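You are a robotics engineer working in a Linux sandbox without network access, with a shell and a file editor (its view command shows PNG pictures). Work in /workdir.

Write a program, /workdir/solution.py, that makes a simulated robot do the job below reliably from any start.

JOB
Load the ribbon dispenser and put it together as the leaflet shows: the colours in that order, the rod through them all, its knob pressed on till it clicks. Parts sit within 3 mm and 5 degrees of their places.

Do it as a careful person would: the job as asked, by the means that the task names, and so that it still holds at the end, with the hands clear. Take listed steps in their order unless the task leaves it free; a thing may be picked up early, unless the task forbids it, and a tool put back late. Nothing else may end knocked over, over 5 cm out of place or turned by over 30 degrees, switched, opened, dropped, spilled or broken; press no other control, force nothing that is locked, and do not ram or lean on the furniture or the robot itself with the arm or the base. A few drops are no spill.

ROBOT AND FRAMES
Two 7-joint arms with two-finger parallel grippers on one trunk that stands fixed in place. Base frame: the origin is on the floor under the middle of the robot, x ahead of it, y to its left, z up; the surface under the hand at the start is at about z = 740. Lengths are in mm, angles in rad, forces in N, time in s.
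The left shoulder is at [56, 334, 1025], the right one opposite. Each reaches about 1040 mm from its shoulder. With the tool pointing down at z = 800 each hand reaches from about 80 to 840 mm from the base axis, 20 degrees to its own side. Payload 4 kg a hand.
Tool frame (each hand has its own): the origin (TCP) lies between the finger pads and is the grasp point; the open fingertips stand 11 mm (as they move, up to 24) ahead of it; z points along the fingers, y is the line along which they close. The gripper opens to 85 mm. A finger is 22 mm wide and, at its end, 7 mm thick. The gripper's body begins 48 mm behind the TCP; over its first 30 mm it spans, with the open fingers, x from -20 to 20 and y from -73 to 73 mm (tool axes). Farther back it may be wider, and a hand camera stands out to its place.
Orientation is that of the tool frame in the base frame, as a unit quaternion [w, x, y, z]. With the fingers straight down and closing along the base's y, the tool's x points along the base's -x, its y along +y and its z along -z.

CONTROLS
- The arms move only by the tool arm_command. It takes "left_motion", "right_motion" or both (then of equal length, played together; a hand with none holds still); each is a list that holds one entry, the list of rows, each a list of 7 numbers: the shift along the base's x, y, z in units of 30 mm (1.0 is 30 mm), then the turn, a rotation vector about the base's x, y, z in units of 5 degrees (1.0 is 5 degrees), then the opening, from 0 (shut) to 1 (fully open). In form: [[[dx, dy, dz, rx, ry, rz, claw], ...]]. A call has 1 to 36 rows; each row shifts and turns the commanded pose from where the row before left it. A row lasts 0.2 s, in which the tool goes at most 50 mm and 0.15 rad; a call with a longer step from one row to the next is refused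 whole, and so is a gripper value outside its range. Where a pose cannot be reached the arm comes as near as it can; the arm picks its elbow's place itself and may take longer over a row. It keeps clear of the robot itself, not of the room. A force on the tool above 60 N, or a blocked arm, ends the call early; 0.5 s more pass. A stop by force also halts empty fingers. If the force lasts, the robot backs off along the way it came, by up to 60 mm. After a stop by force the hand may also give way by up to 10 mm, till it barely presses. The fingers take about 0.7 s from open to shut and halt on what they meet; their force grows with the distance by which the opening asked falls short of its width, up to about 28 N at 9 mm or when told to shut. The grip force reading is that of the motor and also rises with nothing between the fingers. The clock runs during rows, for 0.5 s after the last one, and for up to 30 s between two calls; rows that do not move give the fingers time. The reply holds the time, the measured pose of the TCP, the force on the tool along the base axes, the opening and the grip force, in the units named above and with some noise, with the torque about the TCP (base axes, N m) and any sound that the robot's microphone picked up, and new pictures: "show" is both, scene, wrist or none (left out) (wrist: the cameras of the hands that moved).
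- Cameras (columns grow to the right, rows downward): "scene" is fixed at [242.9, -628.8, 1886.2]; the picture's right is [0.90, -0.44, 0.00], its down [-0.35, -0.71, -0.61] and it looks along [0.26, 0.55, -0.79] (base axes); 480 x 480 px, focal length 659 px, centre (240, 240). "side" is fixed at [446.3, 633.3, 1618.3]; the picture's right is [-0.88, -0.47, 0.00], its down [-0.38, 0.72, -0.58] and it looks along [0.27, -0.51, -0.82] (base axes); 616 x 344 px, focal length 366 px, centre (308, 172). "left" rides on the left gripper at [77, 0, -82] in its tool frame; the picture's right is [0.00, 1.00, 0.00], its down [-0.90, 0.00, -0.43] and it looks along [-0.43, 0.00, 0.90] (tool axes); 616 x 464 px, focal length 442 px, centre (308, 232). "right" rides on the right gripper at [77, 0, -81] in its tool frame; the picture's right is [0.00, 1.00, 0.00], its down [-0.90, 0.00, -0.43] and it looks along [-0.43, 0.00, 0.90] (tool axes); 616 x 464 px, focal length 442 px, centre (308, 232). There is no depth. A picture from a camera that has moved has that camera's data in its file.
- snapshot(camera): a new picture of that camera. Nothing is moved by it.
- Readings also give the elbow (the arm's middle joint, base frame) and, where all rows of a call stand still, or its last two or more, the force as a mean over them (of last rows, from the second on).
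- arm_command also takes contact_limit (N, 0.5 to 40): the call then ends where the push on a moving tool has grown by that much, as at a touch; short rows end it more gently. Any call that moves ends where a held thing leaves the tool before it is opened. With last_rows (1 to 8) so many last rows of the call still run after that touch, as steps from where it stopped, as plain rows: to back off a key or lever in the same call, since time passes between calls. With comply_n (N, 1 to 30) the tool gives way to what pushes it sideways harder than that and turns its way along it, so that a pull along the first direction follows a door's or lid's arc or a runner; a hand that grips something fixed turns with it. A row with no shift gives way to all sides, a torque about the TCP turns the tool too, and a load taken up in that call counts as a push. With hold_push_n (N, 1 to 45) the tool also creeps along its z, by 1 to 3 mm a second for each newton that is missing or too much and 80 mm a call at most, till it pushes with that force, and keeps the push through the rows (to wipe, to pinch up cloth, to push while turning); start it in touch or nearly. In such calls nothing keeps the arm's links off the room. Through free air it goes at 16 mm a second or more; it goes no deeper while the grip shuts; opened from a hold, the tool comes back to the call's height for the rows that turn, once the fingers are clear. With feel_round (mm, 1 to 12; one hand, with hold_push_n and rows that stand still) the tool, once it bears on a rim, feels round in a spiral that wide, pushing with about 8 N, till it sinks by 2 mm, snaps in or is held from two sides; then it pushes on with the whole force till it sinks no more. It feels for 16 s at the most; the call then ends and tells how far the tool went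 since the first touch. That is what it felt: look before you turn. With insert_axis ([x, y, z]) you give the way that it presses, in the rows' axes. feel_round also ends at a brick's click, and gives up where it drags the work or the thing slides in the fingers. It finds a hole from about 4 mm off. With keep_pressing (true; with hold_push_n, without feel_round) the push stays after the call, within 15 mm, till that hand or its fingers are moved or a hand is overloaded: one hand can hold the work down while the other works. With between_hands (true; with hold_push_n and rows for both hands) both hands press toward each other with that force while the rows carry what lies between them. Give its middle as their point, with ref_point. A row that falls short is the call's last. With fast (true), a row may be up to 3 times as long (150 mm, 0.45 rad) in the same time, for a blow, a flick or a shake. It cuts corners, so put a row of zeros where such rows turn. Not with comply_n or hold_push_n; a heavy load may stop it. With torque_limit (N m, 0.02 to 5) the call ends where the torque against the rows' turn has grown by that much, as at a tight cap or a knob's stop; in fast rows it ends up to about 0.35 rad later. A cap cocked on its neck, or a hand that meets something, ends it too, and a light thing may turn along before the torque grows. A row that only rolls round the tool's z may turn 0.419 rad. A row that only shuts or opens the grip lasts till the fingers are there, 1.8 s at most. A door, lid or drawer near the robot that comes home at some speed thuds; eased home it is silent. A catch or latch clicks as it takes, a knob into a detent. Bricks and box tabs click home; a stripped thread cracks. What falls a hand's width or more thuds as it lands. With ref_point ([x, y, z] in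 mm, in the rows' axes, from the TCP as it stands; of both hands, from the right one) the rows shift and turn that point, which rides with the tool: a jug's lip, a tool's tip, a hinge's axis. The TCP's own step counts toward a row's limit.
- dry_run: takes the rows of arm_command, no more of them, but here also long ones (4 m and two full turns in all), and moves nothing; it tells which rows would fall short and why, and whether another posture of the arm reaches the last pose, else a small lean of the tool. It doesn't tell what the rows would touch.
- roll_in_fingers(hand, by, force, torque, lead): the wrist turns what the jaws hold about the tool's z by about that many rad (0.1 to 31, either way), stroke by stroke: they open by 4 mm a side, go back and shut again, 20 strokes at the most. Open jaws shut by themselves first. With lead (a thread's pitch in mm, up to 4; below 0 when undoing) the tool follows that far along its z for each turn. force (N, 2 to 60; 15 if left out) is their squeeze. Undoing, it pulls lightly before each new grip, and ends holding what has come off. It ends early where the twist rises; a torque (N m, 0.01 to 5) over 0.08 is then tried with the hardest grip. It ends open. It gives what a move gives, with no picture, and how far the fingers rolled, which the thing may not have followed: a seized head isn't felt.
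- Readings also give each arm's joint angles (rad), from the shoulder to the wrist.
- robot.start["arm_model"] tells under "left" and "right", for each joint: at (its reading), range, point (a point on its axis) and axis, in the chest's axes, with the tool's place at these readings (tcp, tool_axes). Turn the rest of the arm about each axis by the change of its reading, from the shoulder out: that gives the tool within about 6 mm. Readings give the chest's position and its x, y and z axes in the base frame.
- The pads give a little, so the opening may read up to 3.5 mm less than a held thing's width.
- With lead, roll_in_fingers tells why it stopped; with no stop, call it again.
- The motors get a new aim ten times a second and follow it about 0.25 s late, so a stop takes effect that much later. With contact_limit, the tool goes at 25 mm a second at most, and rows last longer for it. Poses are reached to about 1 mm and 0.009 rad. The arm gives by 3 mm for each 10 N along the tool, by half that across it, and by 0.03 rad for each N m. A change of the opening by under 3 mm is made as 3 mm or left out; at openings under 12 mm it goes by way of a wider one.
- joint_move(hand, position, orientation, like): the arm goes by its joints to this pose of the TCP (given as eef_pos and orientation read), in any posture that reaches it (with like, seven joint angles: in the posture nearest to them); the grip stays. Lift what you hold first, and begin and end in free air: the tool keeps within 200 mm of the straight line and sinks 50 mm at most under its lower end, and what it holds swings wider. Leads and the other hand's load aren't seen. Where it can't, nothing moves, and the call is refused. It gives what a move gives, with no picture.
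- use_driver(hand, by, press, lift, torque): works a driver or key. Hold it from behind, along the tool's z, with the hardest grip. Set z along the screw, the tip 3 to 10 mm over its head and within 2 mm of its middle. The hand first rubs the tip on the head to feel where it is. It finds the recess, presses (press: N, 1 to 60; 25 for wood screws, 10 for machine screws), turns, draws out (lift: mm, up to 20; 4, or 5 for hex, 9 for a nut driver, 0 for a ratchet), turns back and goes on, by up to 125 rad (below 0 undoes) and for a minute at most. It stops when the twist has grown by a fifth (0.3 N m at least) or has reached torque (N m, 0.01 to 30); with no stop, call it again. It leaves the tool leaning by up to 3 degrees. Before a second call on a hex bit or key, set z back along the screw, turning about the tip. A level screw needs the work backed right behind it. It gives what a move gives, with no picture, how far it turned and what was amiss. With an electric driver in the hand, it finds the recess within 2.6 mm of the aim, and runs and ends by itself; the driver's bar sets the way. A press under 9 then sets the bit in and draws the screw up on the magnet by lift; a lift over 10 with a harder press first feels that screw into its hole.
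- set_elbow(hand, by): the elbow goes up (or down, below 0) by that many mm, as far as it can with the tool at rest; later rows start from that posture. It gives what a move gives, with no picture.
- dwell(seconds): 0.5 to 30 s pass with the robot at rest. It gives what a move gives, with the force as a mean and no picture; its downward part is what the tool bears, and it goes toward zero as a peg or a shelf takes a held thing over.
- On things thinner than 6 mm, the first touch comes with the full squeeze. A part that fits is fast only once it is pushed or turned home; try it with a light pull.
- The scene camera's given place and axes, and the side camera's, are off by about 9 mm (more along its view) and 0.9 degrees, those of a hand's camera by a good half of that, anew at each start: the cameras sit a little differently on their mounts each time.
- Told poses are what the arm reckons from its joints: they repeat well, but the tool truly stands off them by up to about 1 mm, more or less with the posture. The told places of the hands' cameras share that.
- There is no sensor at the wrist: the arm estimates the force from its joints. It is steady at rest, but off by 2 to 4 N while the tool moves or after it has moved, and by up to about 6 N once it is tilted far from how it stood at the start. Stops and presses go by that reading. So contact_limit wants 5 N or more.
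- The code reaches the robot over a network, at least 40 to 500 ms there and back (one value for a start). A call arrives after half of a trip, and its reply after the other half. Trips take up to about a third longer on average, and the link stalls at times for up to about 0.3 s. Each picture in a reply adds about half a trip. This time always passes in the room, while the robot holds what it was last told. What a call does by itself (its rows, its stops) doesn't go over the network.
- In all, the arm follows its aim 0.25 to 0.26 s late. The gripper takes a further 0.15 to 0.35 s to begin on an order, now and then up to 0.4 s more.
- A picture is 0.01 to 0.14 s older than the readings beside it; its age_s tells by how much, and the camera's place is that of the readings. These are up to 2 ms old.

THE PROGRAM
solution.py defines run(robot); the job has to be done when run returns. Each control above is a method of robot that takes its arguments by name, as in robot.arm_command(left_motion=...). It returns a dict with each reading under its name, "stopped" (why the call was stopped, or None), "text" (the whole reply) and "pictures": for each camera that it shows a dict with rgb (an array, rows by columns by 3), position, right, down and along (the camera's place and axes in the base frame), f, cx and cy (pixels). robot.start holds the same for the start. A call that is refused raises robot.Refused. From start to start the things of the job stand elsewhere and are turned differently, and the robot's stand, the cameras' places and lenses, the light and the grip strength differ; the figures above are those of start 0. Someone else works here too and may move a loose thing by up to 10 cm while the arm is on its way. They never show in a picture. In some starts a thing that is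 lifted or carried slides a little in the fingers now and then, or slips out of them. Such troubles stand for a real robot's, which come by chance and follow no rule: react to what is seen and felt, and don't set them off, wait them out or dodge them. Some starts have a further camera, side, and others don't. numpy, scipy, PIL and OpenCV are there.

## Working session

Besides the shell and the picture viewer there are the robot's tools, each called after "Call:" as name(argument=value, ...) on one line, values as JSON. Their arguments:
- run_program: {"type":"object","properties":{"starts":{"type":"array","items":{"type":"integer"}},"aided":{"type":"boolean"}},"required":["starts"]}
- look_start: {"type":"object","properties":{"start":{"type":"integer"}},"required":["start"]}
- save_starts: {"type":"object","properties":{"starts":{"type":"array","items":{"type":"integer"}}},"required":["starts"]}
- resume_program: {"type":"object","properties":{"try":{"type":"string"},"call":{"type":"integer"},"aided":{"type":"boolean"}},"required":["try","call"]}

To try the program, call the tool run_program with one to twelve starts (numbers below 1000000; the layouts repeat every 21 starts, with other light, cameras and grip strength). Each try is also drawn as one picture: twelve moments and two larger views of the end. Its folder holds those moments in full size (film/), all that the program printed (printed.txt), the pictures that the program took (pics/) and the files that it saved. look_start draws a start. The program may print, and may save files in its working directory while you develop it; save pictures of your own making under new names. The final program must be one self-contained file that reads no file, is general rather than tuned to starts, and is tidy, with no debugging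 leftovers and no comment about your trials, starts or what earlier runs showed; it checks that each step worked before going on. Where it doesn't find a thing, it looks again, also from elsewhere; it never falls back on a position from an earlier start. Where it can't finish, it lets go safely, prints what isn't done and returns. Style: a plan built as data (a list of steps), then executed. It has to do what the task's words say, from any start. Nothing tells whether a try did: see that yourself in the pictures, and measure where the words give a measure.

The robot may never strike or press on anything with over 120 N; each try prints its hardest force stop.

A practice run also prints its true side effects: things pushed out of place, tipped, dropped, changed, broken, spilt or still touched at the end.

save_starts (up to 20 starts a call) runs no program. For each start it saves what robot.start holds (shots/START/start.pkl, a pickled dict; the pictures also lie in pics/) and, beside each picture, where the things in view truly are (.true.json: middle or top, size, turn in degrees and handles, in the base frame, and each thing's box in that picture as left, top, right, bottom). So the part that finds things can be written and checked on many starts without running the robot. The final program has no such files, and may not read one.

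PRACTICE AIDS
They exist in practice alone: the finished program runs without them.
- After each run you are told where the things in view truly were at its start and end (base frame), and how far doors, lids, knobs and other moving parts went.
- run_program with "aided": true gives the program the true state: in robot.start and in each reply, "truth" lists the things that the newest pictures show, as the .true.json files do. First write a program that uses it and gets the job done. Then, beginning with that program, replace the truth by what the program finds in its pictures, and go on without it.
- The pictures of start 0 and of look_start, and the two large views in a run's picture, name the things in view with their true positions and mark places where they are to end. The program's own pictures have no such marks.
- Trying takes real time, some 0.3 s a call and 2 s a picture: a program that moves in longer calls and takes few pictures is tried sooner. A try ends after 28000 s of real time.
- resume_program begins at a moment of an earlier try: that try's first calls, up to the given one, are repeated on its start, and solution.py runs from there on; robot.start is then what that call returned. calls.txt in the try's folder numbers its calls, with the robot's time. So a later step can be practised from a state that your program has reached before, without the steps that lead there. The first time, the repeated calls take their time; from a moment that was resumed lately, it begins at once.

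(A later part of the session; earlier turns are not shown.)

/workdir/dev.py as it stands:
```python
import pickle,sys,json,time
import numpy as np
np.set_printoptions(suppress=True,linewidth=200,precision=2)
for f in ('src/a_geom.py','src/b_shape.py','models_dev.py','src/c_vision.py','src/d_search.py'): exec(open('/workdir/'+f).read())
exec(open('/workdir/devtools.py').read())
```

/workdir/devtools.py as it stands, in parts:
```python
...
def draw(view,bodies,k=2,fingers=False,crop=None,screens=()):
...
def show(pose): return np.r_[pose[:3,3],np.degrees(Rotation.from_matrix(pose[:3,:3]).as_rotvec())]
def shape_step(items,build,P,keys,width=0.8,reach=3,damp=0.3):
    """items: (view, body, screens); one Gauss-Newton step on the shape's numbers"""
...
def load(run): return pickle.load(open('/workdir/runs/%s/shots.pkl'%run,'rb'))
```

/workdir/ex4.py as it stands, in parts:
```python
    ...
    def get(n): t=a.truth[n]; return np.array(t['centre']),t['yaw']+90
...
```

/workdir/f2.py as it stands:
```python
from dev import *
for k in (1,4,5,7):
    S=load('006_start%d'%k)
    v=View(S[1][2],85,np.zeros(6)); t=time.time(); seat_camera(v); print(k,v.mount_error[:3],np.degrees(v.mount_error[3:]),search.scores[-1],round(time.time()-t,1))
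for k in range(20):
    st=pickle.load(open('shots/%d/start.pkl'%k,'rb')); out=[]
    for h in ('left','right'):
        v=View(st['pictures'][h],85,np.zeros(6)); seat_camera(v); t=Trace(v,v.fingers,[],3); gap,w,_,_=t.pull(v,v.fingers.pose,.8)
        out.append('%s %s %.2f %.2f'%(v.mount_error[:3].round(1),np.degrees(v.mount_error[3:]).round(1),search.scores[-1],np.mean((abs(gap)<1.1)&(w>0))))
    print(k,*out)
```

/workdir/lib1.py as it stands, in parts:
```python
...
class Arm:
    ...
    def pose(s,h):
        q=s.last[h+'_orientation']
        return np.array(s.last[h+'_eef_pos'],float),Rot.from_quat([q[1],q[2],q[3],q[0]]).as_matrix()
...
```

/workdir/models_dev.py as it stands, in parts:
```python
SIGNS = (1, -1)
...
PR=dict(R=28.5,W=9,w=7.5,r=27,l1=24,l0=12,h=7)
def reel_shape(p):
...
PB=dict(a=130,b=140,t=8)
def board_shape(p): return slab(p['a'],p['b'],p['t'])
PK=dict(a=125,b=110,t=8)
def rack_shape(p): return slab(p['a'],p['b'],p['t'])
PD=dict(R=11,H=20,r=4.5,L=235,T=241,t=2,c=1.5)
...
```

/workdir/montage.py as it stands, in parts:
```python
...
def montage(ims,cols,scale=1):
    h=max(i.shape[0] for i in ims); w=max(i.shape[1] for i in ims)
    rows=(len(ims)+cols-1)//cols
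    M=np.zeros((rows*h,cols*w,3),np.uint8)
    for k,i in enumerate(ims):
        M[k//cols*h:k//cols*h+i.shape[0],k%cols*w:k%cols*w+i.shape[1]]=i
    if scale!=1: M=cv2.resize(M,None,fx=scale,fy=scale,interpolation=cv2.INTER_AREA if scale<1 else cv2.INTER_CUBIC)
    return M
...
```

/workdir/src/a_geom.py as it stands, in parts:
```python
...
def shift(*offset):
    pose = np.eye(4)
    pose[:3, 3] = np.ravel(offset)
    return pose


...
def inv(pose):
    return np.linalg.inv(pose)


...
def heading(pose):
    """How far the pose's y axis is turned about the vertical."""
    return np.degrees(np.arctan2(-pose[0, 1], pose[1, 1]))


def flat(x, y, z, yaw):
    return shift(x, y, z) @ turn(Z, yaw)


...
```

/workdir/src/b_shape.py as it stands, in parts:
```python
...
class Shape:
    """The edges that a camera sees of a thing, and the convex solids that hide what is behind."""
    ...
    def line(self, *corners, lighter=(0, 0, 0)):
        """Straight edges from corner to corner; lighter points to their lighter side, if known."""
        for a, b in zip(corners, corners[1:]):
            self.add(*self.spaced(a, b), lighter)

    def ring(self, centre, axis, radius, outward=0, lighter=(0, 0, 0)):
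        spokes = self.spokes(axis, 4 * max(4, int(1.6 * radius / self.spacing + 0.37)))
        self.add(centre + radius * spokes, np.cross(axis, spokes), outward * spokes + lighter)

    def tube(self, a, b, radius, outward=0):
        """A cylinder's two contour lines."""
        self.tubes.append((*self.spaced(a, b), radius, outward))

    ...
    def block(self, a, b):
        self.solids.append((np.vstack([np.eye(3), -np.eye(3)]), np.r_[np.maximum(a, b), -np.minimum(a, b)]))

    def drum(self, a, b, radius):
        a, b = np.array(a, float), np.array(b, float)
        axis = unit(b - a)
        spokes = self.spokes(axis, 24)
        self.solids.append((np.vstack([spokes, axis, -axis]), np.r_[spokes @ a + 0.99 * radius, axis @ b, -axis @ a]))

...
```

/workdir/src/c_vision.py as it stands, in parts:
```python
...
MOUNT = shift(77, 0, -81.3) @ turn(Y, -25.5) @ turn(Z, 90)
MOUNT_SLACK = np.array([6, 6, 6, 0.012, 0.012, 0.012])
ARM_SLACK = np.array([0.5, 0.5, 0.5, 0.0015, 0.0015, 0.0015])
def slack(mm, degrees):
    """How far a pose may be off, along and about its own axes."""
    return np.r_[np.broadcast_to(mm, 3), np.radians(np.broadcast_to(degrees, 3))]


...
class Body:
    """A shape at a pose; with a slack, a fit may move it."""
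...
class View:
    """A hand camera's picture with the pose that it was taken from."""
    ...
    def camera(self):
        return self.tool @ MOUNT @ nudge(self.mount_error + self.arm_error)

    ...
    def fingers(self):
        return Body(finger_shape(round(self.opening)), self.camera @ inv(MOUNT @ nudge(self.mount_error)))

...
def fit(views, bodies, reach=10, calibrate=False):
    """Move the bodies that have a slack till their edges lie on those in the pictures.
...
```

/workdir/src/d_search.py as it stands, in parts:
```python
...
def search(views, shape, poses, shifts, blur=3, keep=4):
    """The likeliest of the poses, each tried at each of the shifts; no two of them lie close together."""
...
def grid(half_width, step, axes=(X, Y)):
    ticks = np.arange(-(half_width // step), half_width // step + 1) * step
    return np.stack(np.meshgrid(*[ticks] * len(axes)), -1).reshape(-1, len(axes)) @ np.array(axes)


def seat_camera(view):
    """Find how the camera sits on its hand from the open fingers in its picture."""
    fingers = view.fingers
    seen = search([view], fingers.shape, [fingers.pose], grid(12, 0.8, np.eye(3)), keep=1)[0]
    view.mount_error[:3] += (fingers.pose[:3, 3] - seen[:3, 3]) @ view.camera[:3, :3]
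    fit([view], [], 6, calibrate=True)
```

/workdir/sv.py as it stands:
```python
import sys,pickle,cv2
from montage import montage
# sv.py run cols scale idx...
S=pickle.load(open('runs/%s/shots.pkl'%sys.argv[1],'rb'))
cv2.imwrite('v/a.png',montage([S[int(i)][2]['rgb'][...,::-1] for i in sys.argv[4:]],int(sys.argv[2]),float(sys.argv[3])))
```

View /workdir/v/a.png

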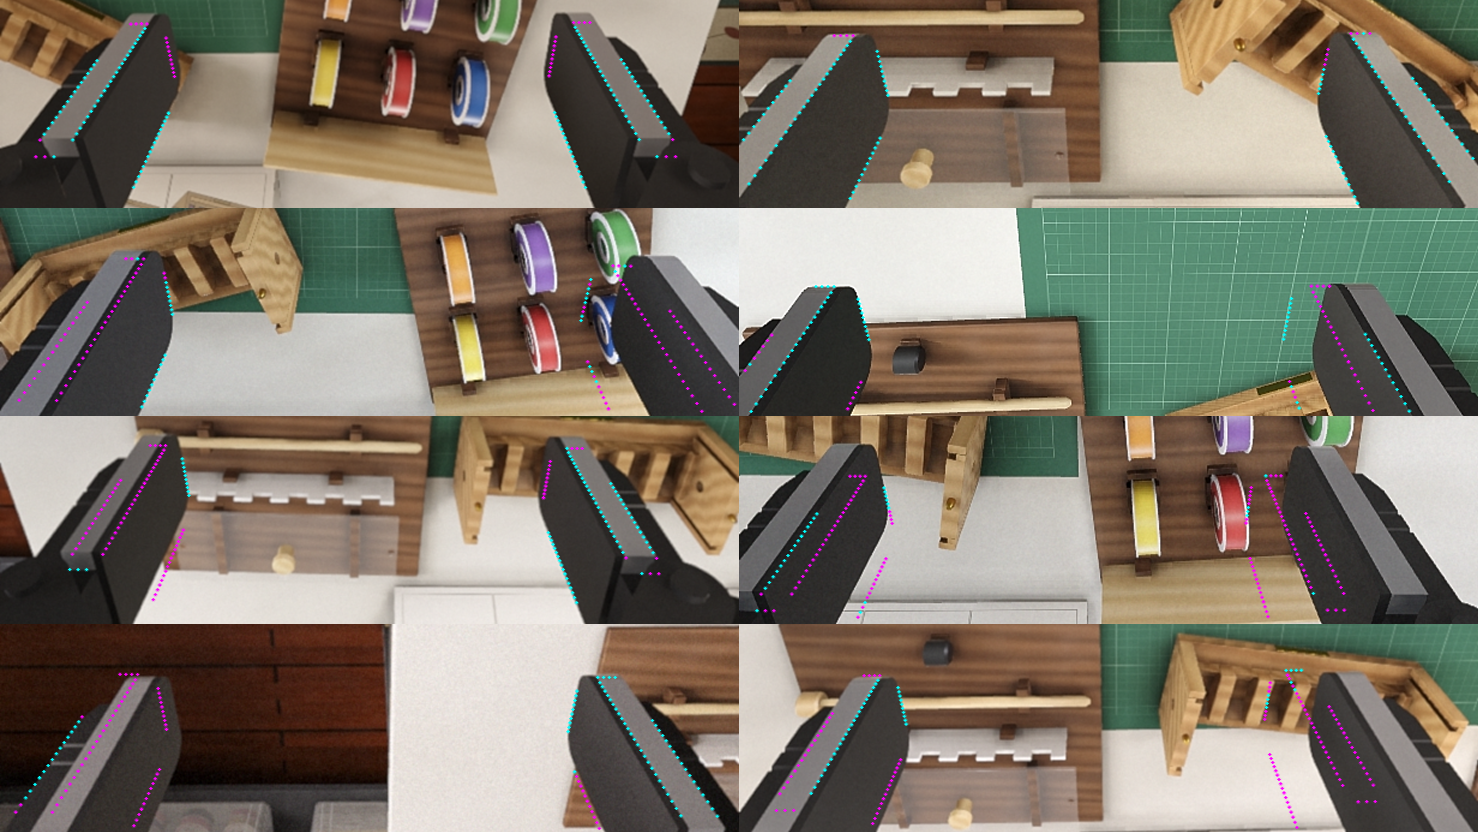

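```bash
cd /workdir; python - <<'E'
s=open('src/d_search.py').read()
s=s.replace("""    seen = search([view], fingers.shape, [fingers.pose], grid(12, 0.8, np.eye(3)), keep=1)[0]""","""    fingers.shape.solids = []
    seen = search([view], fingers.shape, [fingers.pose], grid(16, 0.8, np.eye(3)), keep=1)[0]""")
open('src/d_search.py','w').write(s)
E
python f2.py
```

```text
1 [ 3.1   2.27 -3.77] [-0.24 -0.49  0.21] 0.65 1.3
4 [ 0.26 -5.97  8.24] [-0.1  -0.06  0.27] 0.56 0.7
5 [ 0.12  1.29 -0.73] [ 0.13 -0.03  0.13] 0.69 0.7
7 [-2.53  1.54  9.81] [-0.27 -0.15 -0.01] 0.59 1.1
0 [ 3.7 -2.2 -8.1] [ 0.   0.2 -0.7] 0.67 0.95 [-7.2  1.   4.2] [-0.2 -0.2 -0.3] 0.62 0.97
1 [ 3.5  2.3 -3.7] [-0.2 -0.7  0.3] 0.63 0.95 [ 1.7  1.8 15. ] [-0.1 -0.2  0.3] 0.52 0.91
2 [-2.  -4.9  6.5] [-0.2  0.4 -0. ] 0.56 0.96 [ 7.4  4.2 -4.2] [0.1 0.3 0.4] 0.64 0.99
3 [-4.7  0.4 17. ] [-0.   0.  -0.5] 0.48 0.94 [0.6 1.5 1.6] [ 0.1 -0.4 -0.1] 0.64 0.95
4 [ 1.  -6.1  8.3] [-0.2 -0.4  0.5] 0.56 0.97 [ 2.5 -1.9 10.9] [-0.1  0.3  0. ] 0.34 0.69
5 [ 0.4  1.2 -0.7] [ 0.1 -0.1  0.2] 0.67 0.97 [-3.8  4.9 -0.9] [-0.2 -0.1  0.1] 0.66 0.97
6 [-0.4 -3.5 -9.8] [-0.3 -0.3  0.5] 0.69 0.99 [6.9 1.1 1.1] [-0.3  0.4  0.4] 0.63 0.95
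7 [-2.4  1.5  9.8] [-0.3 -0.2 -0. ] 0.57 0.97 [ 3.3  1.4 -8.8] [ 0.4 -0.7 -0.1] 0.62 0.96
8 [ 0.4 -2.9  0.8] [-0.1 -0.5 -0.5] 0.66 1.00 [ 3.6 -1.2 -2.7] [-0.2 -0.4  0.2] 0.63 0.95
9 [ 2.   0.9 -5.8] [0.  0.2 0.3] 0.61 0.99 [2.1 5.6 5.3] [-0.3 -0.1 -0.3] 0.64 0.95
10 [4.8 1.1 5.7] [ 0.   0.1 -0.3] 0.59 0.93 [0.1 3.4 7.8] [0.6 0.3 0.7] 0.61 0.94
11 [-4.  -1.  -1.1] [-0.4  0.6  0.1] 0.62 0.93 [-1.4 -4.   3.9] [0.  0.3 0.3] 0.47 0.85
12 [ -0.1   1.9 -10.6] [ 0.  -0.2  0.3] 0.67 0.99 [-1.3  0.5  2.8] [-0.5  0.1 -0.4] 0.65 0.96
13 [-3.3 -1.8 -0. ] [ 0.4  0.6 -0.4] 0.65 0.96 [-0.4 -0.3 11.7] [-0.2  0.1  0.3] 0.60 0.97
14 [-2.5 -0.6 -5. ] [-0.3  0.  -0.3] 0.66 0.95 [3.8 5.5 3.7] [0.5 0.1 0.1] 0.65 0.97
15 [-2.6 -4.  -2.8] [-0.3 -0.2  0. ] 0.69 1.00 [-1.  -5.4 -3.8] [-0.2  0.   0.1] 0.64 0.95
16 [-0.4 -1.  -0.8] [-0.2  0.4 -0.3] 0.68 1.00 [ 0.2 -2.   2.9] [0.3 0.3 0.2] 0.62 0.96
17 [0.6 0.4 5.3] [ 0.1 -0.2 -0.3] 0.65 0.97 [ 0.3 -3.6  7.4] [-0.4  0.1  0.8] 0.54 0.94
18 [-0.2  1.9 -1.7] [ 0.1 -0.2 -0.5] 0.64 0.98 [3.6 2.1 3.2] [ 0.1 -0.   0.4] 0.66 0.96
19 [2.7 0.5 6.7] [ 0.3 -0.1 -0.6] 0.63 0.99 [-2.5  1.6 -1.6] [0.2 0.1 0.3] 0.65 0.97
```

```bash
cd /workdir; python - <<'E'
s=open('src/d_search.py').read()
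s=s.replace("grid(16, 0.8, np.eye(3))","grid(13, 0.8, view.camera[:3, :3].T * [[1], [1], [2]])")
open('src/d_search.py','w').write(s)
E
python f2.py | awk 'NR>4' | sed -n '2p;4p;5p;12p'; cat > f3.py <<'E'
from dev import *
ims=[]
for k,h in ((3,'left'),(4,'right'),(11,'right'),(1,'right')):
    st=pickle.load(open('shots/%d/start.pkl'%k,'rb'))
    v=View(st['pictures'][h],85,np.zeros(6)); seat_camera(v); ims.append(draw(v,[],1.2,True,(0,290,616,464)))
cv2.imwrite('v/a.png',montage(ims,2))
E
python f3.py
```

```text
1 [ 3.5  2.3 -3.7] [-0.2 -0.7  0.3] 0.62 0.95 [ 1.7  1.8 15. ] [-0.1 -0.2  0.3] 0.52 0.91
3 [-4.7  0.4 17. ] [-0.   0.  -0.5] 0.48 0.94 [0.6 1.5 1.6] [ 0.1 -0.4 -0.1] 0.64 0.95
4 [ 1.  -6.1  8.3] [-0.2 -0.4  0.5] 0.56 0.97 [ 2.4 -5.3 17.9] [-0.2  0.4  0.1] 0.42 0.98
11 [-4.  -1.  -1.1] [-0.4  0.6  0.1] 0.61 0.93 [-1.4 -4.   3.9] [0.  0.3 0.3] 0.47 0.85
```

View /workdir/v/a.png

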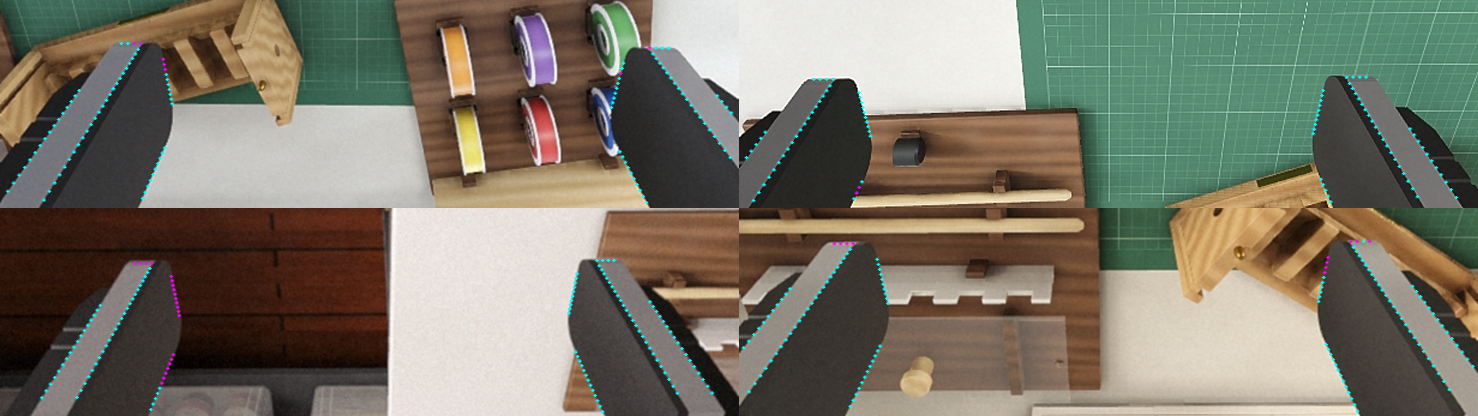

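```bash
cd /workdir; sed -i 's/MOUNT_SLACK = np.array(\[6, 6, 6,/MOUNT_SLACK = np.array([5, 5, 10,/' src/c_vision.py
python - <<'E'
s=open('models_dev.py').read()
s=s[:s.index('PD=dict')]
s+='''PD=dict(R=11,H=20,r=4.5,L=235,T=241,t=2,c=1.5,cy=2)
def rod_shape(p):
    s=Shape(2)
    s.drum((0,-p['H']+p['cy'],0),(0,0,0),p['R']); s.drum((0,0,0),(0,p['L'],0),p['r'])
    s.tube((0,-16,0),(0,-2,0),p['R']); s.tube((0,2,0),(0,232,0),p['r'])
    s.ring((0,0,0),Y,p['R']); s.ring((0,-p['H']+p['cy'],0),Y,p['R']); s.ring((0,-p['H'],0),Y,p['R']-p['c']); s.ring((0,p['T'],0),Y,p['t'])
    return s
PN=dict(R=11,H=20,h=4.7,c=2,cy=2.5)
def knob_shape(p):
    s=Shape(1.5)
    s.drum((0,0,0),(0,p['H']-p['cy'],0),p['R']); s.tube((0,1,0),(0,16,0),p['R'],1)
    s.ring((0,0,0),Y,p['R']); s.ring((0,0,0),Y,p['h']); s.ring((0,p['H']-p['cy'],0),Y,p['R']); s.ring((0,p['H'],0),Y,p['R']-p['c'])
    return s
PP=dict(t=2,L=106.5,H=65.5)
def panel_shape(p):
    s=Shape(); t,L,H=p['t'],p['L'],p['H']; s.block((-t,-L,0),(t,L,H))
    for e in SIGNS:
        s.line((e*t,-L,0),(e*t,-L,H),(e*t,L,H),(e*t,L,0),(e*t,-L,0)); s.line((-t,e*L,H),(t,e*L,H))
    return s
PU=dict(t=2,L=106.5,H=36,n=27,w=9,pitch=34)
def guide_shape(p):
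    s=Shape(); t,L,H=p['t'],p['L'],p['H']; s.block((-t,-L,0),(t,L,p['n']))
    cuts=[-L]+[(k-2.5)*p['pitch']+e*p['w'] for k in range(6) for e in (-1,1)]+[L]
    for a,b in zip(cuts[::2],cuts[1::2]):
        s.block((-t,a,0),(t,b,H)); s.line((-t,a,H),(t,a,H)); s.line((-t,b,H),(t,b,H))
    levels=[0]+[H,H,p['n'],p['n']]*6+[H,H,0]
    for e in SIGNS:
        c=[(e*t,y,z) for y,z in zip(np.repeat(cuts,2),levels)]; s.line(*c,c[0])
    return s
PL=dict(D=46,L=114,t=3,r=7,R=11,z0=16,z1=26,c=1.5,cz=1.5,hy=108,h=3.5)
def lid_shape(p):
    s=Shape(); D,L,t=p['D'],p['L'],p['t']
    s.line((-D,-L,t),(-D,L,t),(D,L,t),(D,-L,t),(-D,-L,t))
    s.spacing=1.5
    s.drum((0,0,t),(0,0,p['z0']),p['r']); s.drum((0,0,p['z0']),(0,0,p['z1']-p['cz']),p['R'])
    s.tube((0,0,t+1),(0,0,13),p['r']); s.ring((0,0,t),Z,p['r']); s.tube((0,0,17),(0,0,24),p['R']); s.ring((0,0,p['z0']),Z,p['R']); s.ring((0,0,p['z1']-p['cz']),Z,p['R']); s.ring((0,0,p['z1']),Z,p['R']-p['c'])
    for e in SIGNS: s.ring((0,e*p['hy'],t),Z,p['h'])
    return s
'''
open('models_dev.py','w').write(s)
E
cat > g1.py <<'E'
from dev import *
def views(S,idx):
    v=View(S[idx[0]][2],85,np.zeros(6)); seat_camera(v)
    return [View(S[i][2],S[i][3].get(S[i][1]+'_opening',85),v.mount_error.copy()) for i in idx]
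sets=[]
for run,idx in (('003_start13',[15,16,17,18,19,20]),('006_start1',[0,2,3,26]),('006_start5',[0,2,3,26]),('006_start7',[0,2,3,26]),('006_start6',[0,2,3,26])):
    S=load(run); V=views(S,idx)
    t=time.time(); c=search(V[:1],board_shape(PB),[flat(700,-260,740,a) for a in range(-9,10,3)],grid(160,4))
    B=Body(board_shape(PB),c[0],slack([5,5,.1],[.03,.03,2])); fit(V,[B]); print(run,show(B.pose),B.match,search.scores[-4:],round(time.time()-t,1))
    P=B.pose; F=slack([3,3,2],[.1,.1,2])
    parts=[B,Body(rod_shape(PD),P@shift(-54,-110,24.5),F),Body(knob_shape(PN),P@shift(-105,-10,19),F),Body(guide_shape(PU),P@shift(-5,0,8),slack([3,3,.2],[.1,.3,2])),Body(lid_shape(PL),P@shift(78,0,20),F)]
    fit(V,parts); sets.append((V,parts))
spec=[(board_shape,PB),(rod_shape,PD),(knob_shape,PN),(guide_shape,PU),(lid_shape,PL)]
for it in range(8):
    for k,(f,P) in enumerate(spec):
        shape_step([(v,parts[k],parts+[v.fingers]) for V,parts in sets for v in V],f,P,list(P),width=2 if it<4 else .8,reach=6,damp=3)
        for V,parts in sets: parts[k].shape=f(P)
    for V,parts in sets:
        parts[0].pose=flat(*parts[0].pose[:2,3],740,heading(parts[0].pose)); fit(V,parts,3,True)
for f,P in spec: print(P)
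for V,parts in sets: print(*['%s %.2f'%(show(inv(parts[0].pose)@b.pose).round(1)[[0,1,2,5]],b.match) for b in parts[1:]])
V,parts=sets[0]
pickle.dump(sets,open('/tmp/sets.pkl','wb'))
cv2.imwrite('v/a.png',montage([draw(V[1],parts,1.5),draw(V[2],parts,1.5),draw(V[3],parts,1.5),draw(sets[1][0][3],sets[1][1],1.5)],2))
E
python g1.py
```

```text
003_start13 [ 660.58 -262.62  739.59    0.03    0.03    0.31] 0.6495619524405507 [np.float64(0.52), np.float64(0.35), np.float64(0.25), np.float64(0.25)] 0.6
006_start1 [ 712.05 -323.56  739.96    0.     -0.     -0.14] 0.5107913669064749 [np.float64(0.36), np.float64(0.34), np.float64(0.3), np.float64(0.19)] 0.6
006_start5 [ 764.18 -282.27  739.74    0.03   -0.01    1.64] 0.5528596187175043 [np.float64(0.3), np.float64(0.26), np.float64(0.2), np.float64(0.14)] 0.6
006_start7 [ 712.87 -189.48  739.89    0.03   -0.02   -1.34] 0.6384364820846905 [np.float64(0.46), np.float64(0.33), np.float64(0.28), np.float64(0.26)] 0.5
006_start6 [ 795.18 -356.63  739.99    0.      0.     -1.48] 0.36745886654478976 [np.float64(0.34), np.float64(0.33), np.float64(0.29), np.float64(0.22)] 0.6
{'a': 129.88, 'b': 139.87, 't': 7.18}
{'R': 11.01, 'H': 19.93, 'r': 4.6, 'L': 235.0, 'T': 241.99, 't': 1.0, 'c': 2.02, 'cy': 1.99}
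{'R': 10.49, 'H': 20.19, 'h': 4.56, 'c': 1.68, 'cy': 2.06}
{'t': 2.18, 'L': 106.48, 'H': 35.7, 'n': 27.58, 'w': 9.0, 'pitch': 33.97}
{'D': 45.93, 'L': 114.52, 't': 2.74, 'r': 7.05, 'R': 11.08, 'z0': 19.91, 'z1': 25.84, 'c': 0.19, 'cz': 1.22, 'hy': 107.95, 'h': 3.27}
[ -54.2 -110.7   24.5    0. ] 0.92 [-105.3  -10.3   19.7   -0.1] 0.85 [-4.6 -0.1  8.6  0.1] 0.92 [78.6  0.  19.   0.1] 0.76
[ -54.7 -111.    24.4   -0. ] 0.88 [-105.5  -10.2   18.8   -0.4] 0.80 [-5.   0.   8.5  0. ] 0.91 [77.5  0.  20.3 -0. ] 0.93
[ -54.7 -111.6   25.7   -0. ] 0.88 [-105.4  -10.5   18.9   -0. ] 0.72 [-5.3 -0.5  8.9 -0. ] 0.92 [77.7 -0.5 20.   0.1] 0.97
[ -54.6 -111.7   26.4    0. ] 0.87 [-105.6  -10.5   18.7   -0.5] 0.73 [-5.2 -0.5  8.2 -0. ] 0.93 [77.6 -0.4 19.7  0.1] 0.86
[ -54.3 -107.9   21.3    0. ] 0.43 [-99.9  -8.7   9.9  -0.3] 0.25 [-8.2 -2.4  7.9 -0.1] 0.11 [76.7 -0.5 20.8 -0.3] 0.06
```

View /workdir/v/a.png

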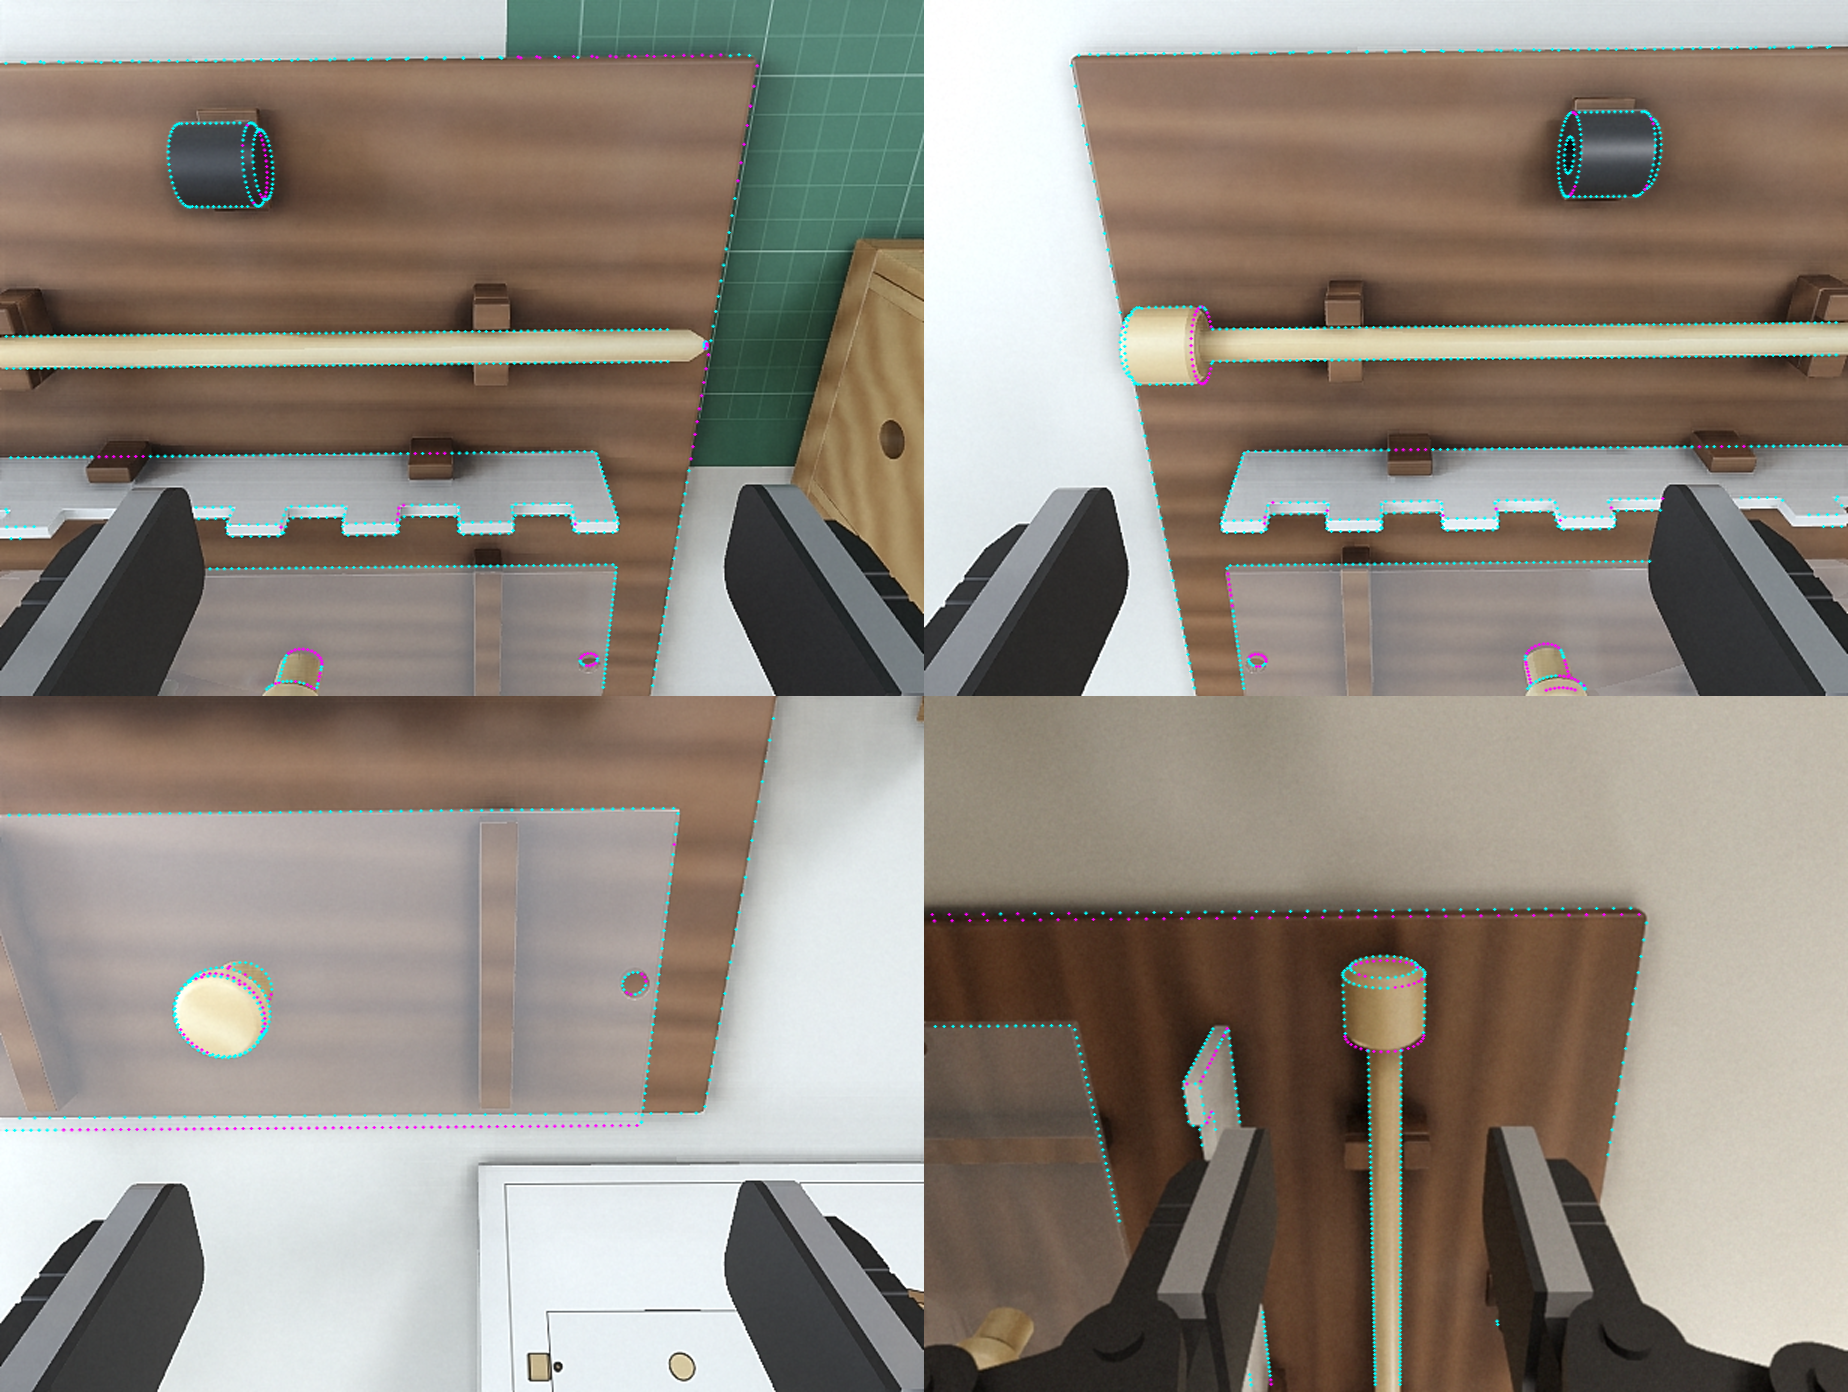

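```bash
cd /workdir; cat >> models_dev.py <<'E'
PS=dict(a=12,y0=10,y1=13,h=22,c0=18,c1=23,b=10,g=13)
def stands_shape(p):
    s=Shape()
    def box(a,b):
        s.block(a,b); s.line((a[0],a[1],b[2]),(a[0],b[1],b[2]),(b[0],b[1],b[2]),(b[0],a[1],b[2]),(a[0],a[1],b[2]))
    for x in (-75,17):
        for y in (-65,0,65):
            for e in SIGNS:
                box((x-p['a'],y+e*p['y0'],8),(x+p['a'],y+e*p['y1'],p['h'])); box((x+e*p['c0'],y-p['b'],8),(x+e*p['c1'],y+p['b'],p['g']))
    return s
E
cat > g2.py <<'E'
from dev import *
def views(S,idx):
    v=View(S[idx[0]][2],85,np.zeros(6)); seat_camera(v)
    return [View(S[i][2],S[i][3].get(S[i][1]+'_opening',85),v.mount_error.copy()) for i in idx]
def tr(S,i,n): t=[t for t in S[i][4] if t['name']==n][0]; return flat(*t['centre'][:2],740,t['yaw']+90)
sets=[];emp=[]
import json
for run,idx in (('003_start13',[12,13,14]),('006_start1',[1,10]),('006_start5',[1,10]),('006_start7',[1,10]),('006_start4',[1,10])):
    S=load(run); V=views(S,idx)
    if run[2]=='3': t=[t for t in json.load(open('shots/13/pics/000_scene.true.json'))['things'] if t['name']=='reel rack'][0]; P=flat(*t['centre'][:2],740,t['yaw']+90)
    else: P=tr(S,1,'reel rack')
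    B=Body(rack_shape(PK),P,slack([2,2,.1],[.03,.03,1])); F=slack([2,2,1],[1,.01,2])
    parts=[B,Body(panel_shape(PP),P@shift(100,0,8),slack([3,3,.2],[.1,.3,2]))]+[Body(reel_shape(PR),P@shift(x,y,36.5),F) for x in (-75,17) for y in (-65,0,65)]
    fit(V,parts); sets.append((V,parts))
    if run[2]=='6':
        V2=views(S,[23,24,25]); B2=Body(rack_shape(PK),B.pose,B.slack); fit(V2,[B2],10,True); emp.append((V2,Body(stands_shape(PS),B2.pose)))
spec=[(rack_shape,PK,[0]),(panel_shape,PP,[1]),(reel_shape,PR,range(2,8))]
for it in range(8):
    for f,P,ks in spec:
        shape_step([(v,parts[k],parts+[v.fingers]) for V,parts in sets for v in V for k in ks],f,P,list(P),width=1.5 if it<4 else .8,reach=5,damp=3)
        for V,parts in sets:
            for k in ks: parts[k].shape=f(P)
    for V,parts in sets:
        parts[0].pose=flat(*parts[0].pose[:2,3],740,heading(parts[0].pose)); fit(V,parts,3,True)
for it in range(16):
    shape_step([(v,b,[b,v.fingers]) for V,b in emp for v in V],stands_shape,PS,list(PS),width=3 if it<8 else 1,reach=8,damp=3)
    for V,b in emp: b.shape=stands_shape(PS)
for f,P,_ in spec: print(P)
print(PS)
for V,parts in sets: print(*['%s %.2f'%(show(inv(parts[0].pose)@b.pose).round(1)[[0,1,2,5]],b.match) for b in parts[1:5]])
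V,parts=sets[0]
cv2.imwrite('v/a.png',montage([draw(V[1],parts,1.5,crop=(0,0,616,320)),draw(sets[1][0][1],sets[1][1],1.5,crop=(0,0,616,320)),draw(emp[0][0][1],[emp[0][1]],1.5,crop=(0,0,616,320)),draw(emp[0][0][2],[emp[0][1]],1.5,crop=(0,100,616,420))],2))
E
python -c "
import json;print(json.load(open('/workdir/shots/13/pics/000_scene.true.json')).keys())"; python g2.py
```

```text
dict_keys(['time_s', 'things'])
{'a': 125.14, 'b': 109.47, 't': 7.18}
{'t': 1.74, 'L': 106.11, 'H': 65.09}
{'R': 28.71, 'W': 9.17, 'w': 7.51, 'r': 27.53, 'l1': 23.65, 'l0': 12.84, 'h': 7.51}
{'a': 11.72, 'y0': 9.86, 'y1': 13.46, 'h': 17.88, 'c0': 18.39, 'c1': 23.8, 'b': 11.56, 'g': 15.56}
[99.8  0.2  7.8 -0.1] 0.96 [-75.5 -64.7  37.1  -0.1] 0.86 [-75.5  -0.   37.2  -0. ] 0.93 [-75.5  64.8  37.1   0. ] 0.85
[99.4 -0.1  7.6  0.2] 0.95 [-75.4 -64.8  37.5  -0.2] 0.77 [-75.    0.3  38.3   0.1] 0.91 [-75.5  64.5  37.7   0.4] 0.82
[99.3  0.5  8.3  0.2] 0.98 [-75.3 -65.   37.3  -0.1] 0.85 [-75.3  -0.2  37.3   0. ] 0.83 [-75.4  64.4  37.7   0.5] 0.90
[99.2 -0.1  7.7  0. ] 0.96 [-75.3 -64.7  37.5  -0.1] 0.81 [-75.3   0.1  37.4  -0. ] 0.83 [-75.3  64.8  37.5  -0. ] 0.87
[99.  -0.8  7.7  0.2] 0.93 [-75.4 -65.   37.3  -0.1] 0.78 [-75.4  -0.3  37.4   0. ] 0.79 [-75.6  63.9  38.    0.8] 0.84
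```

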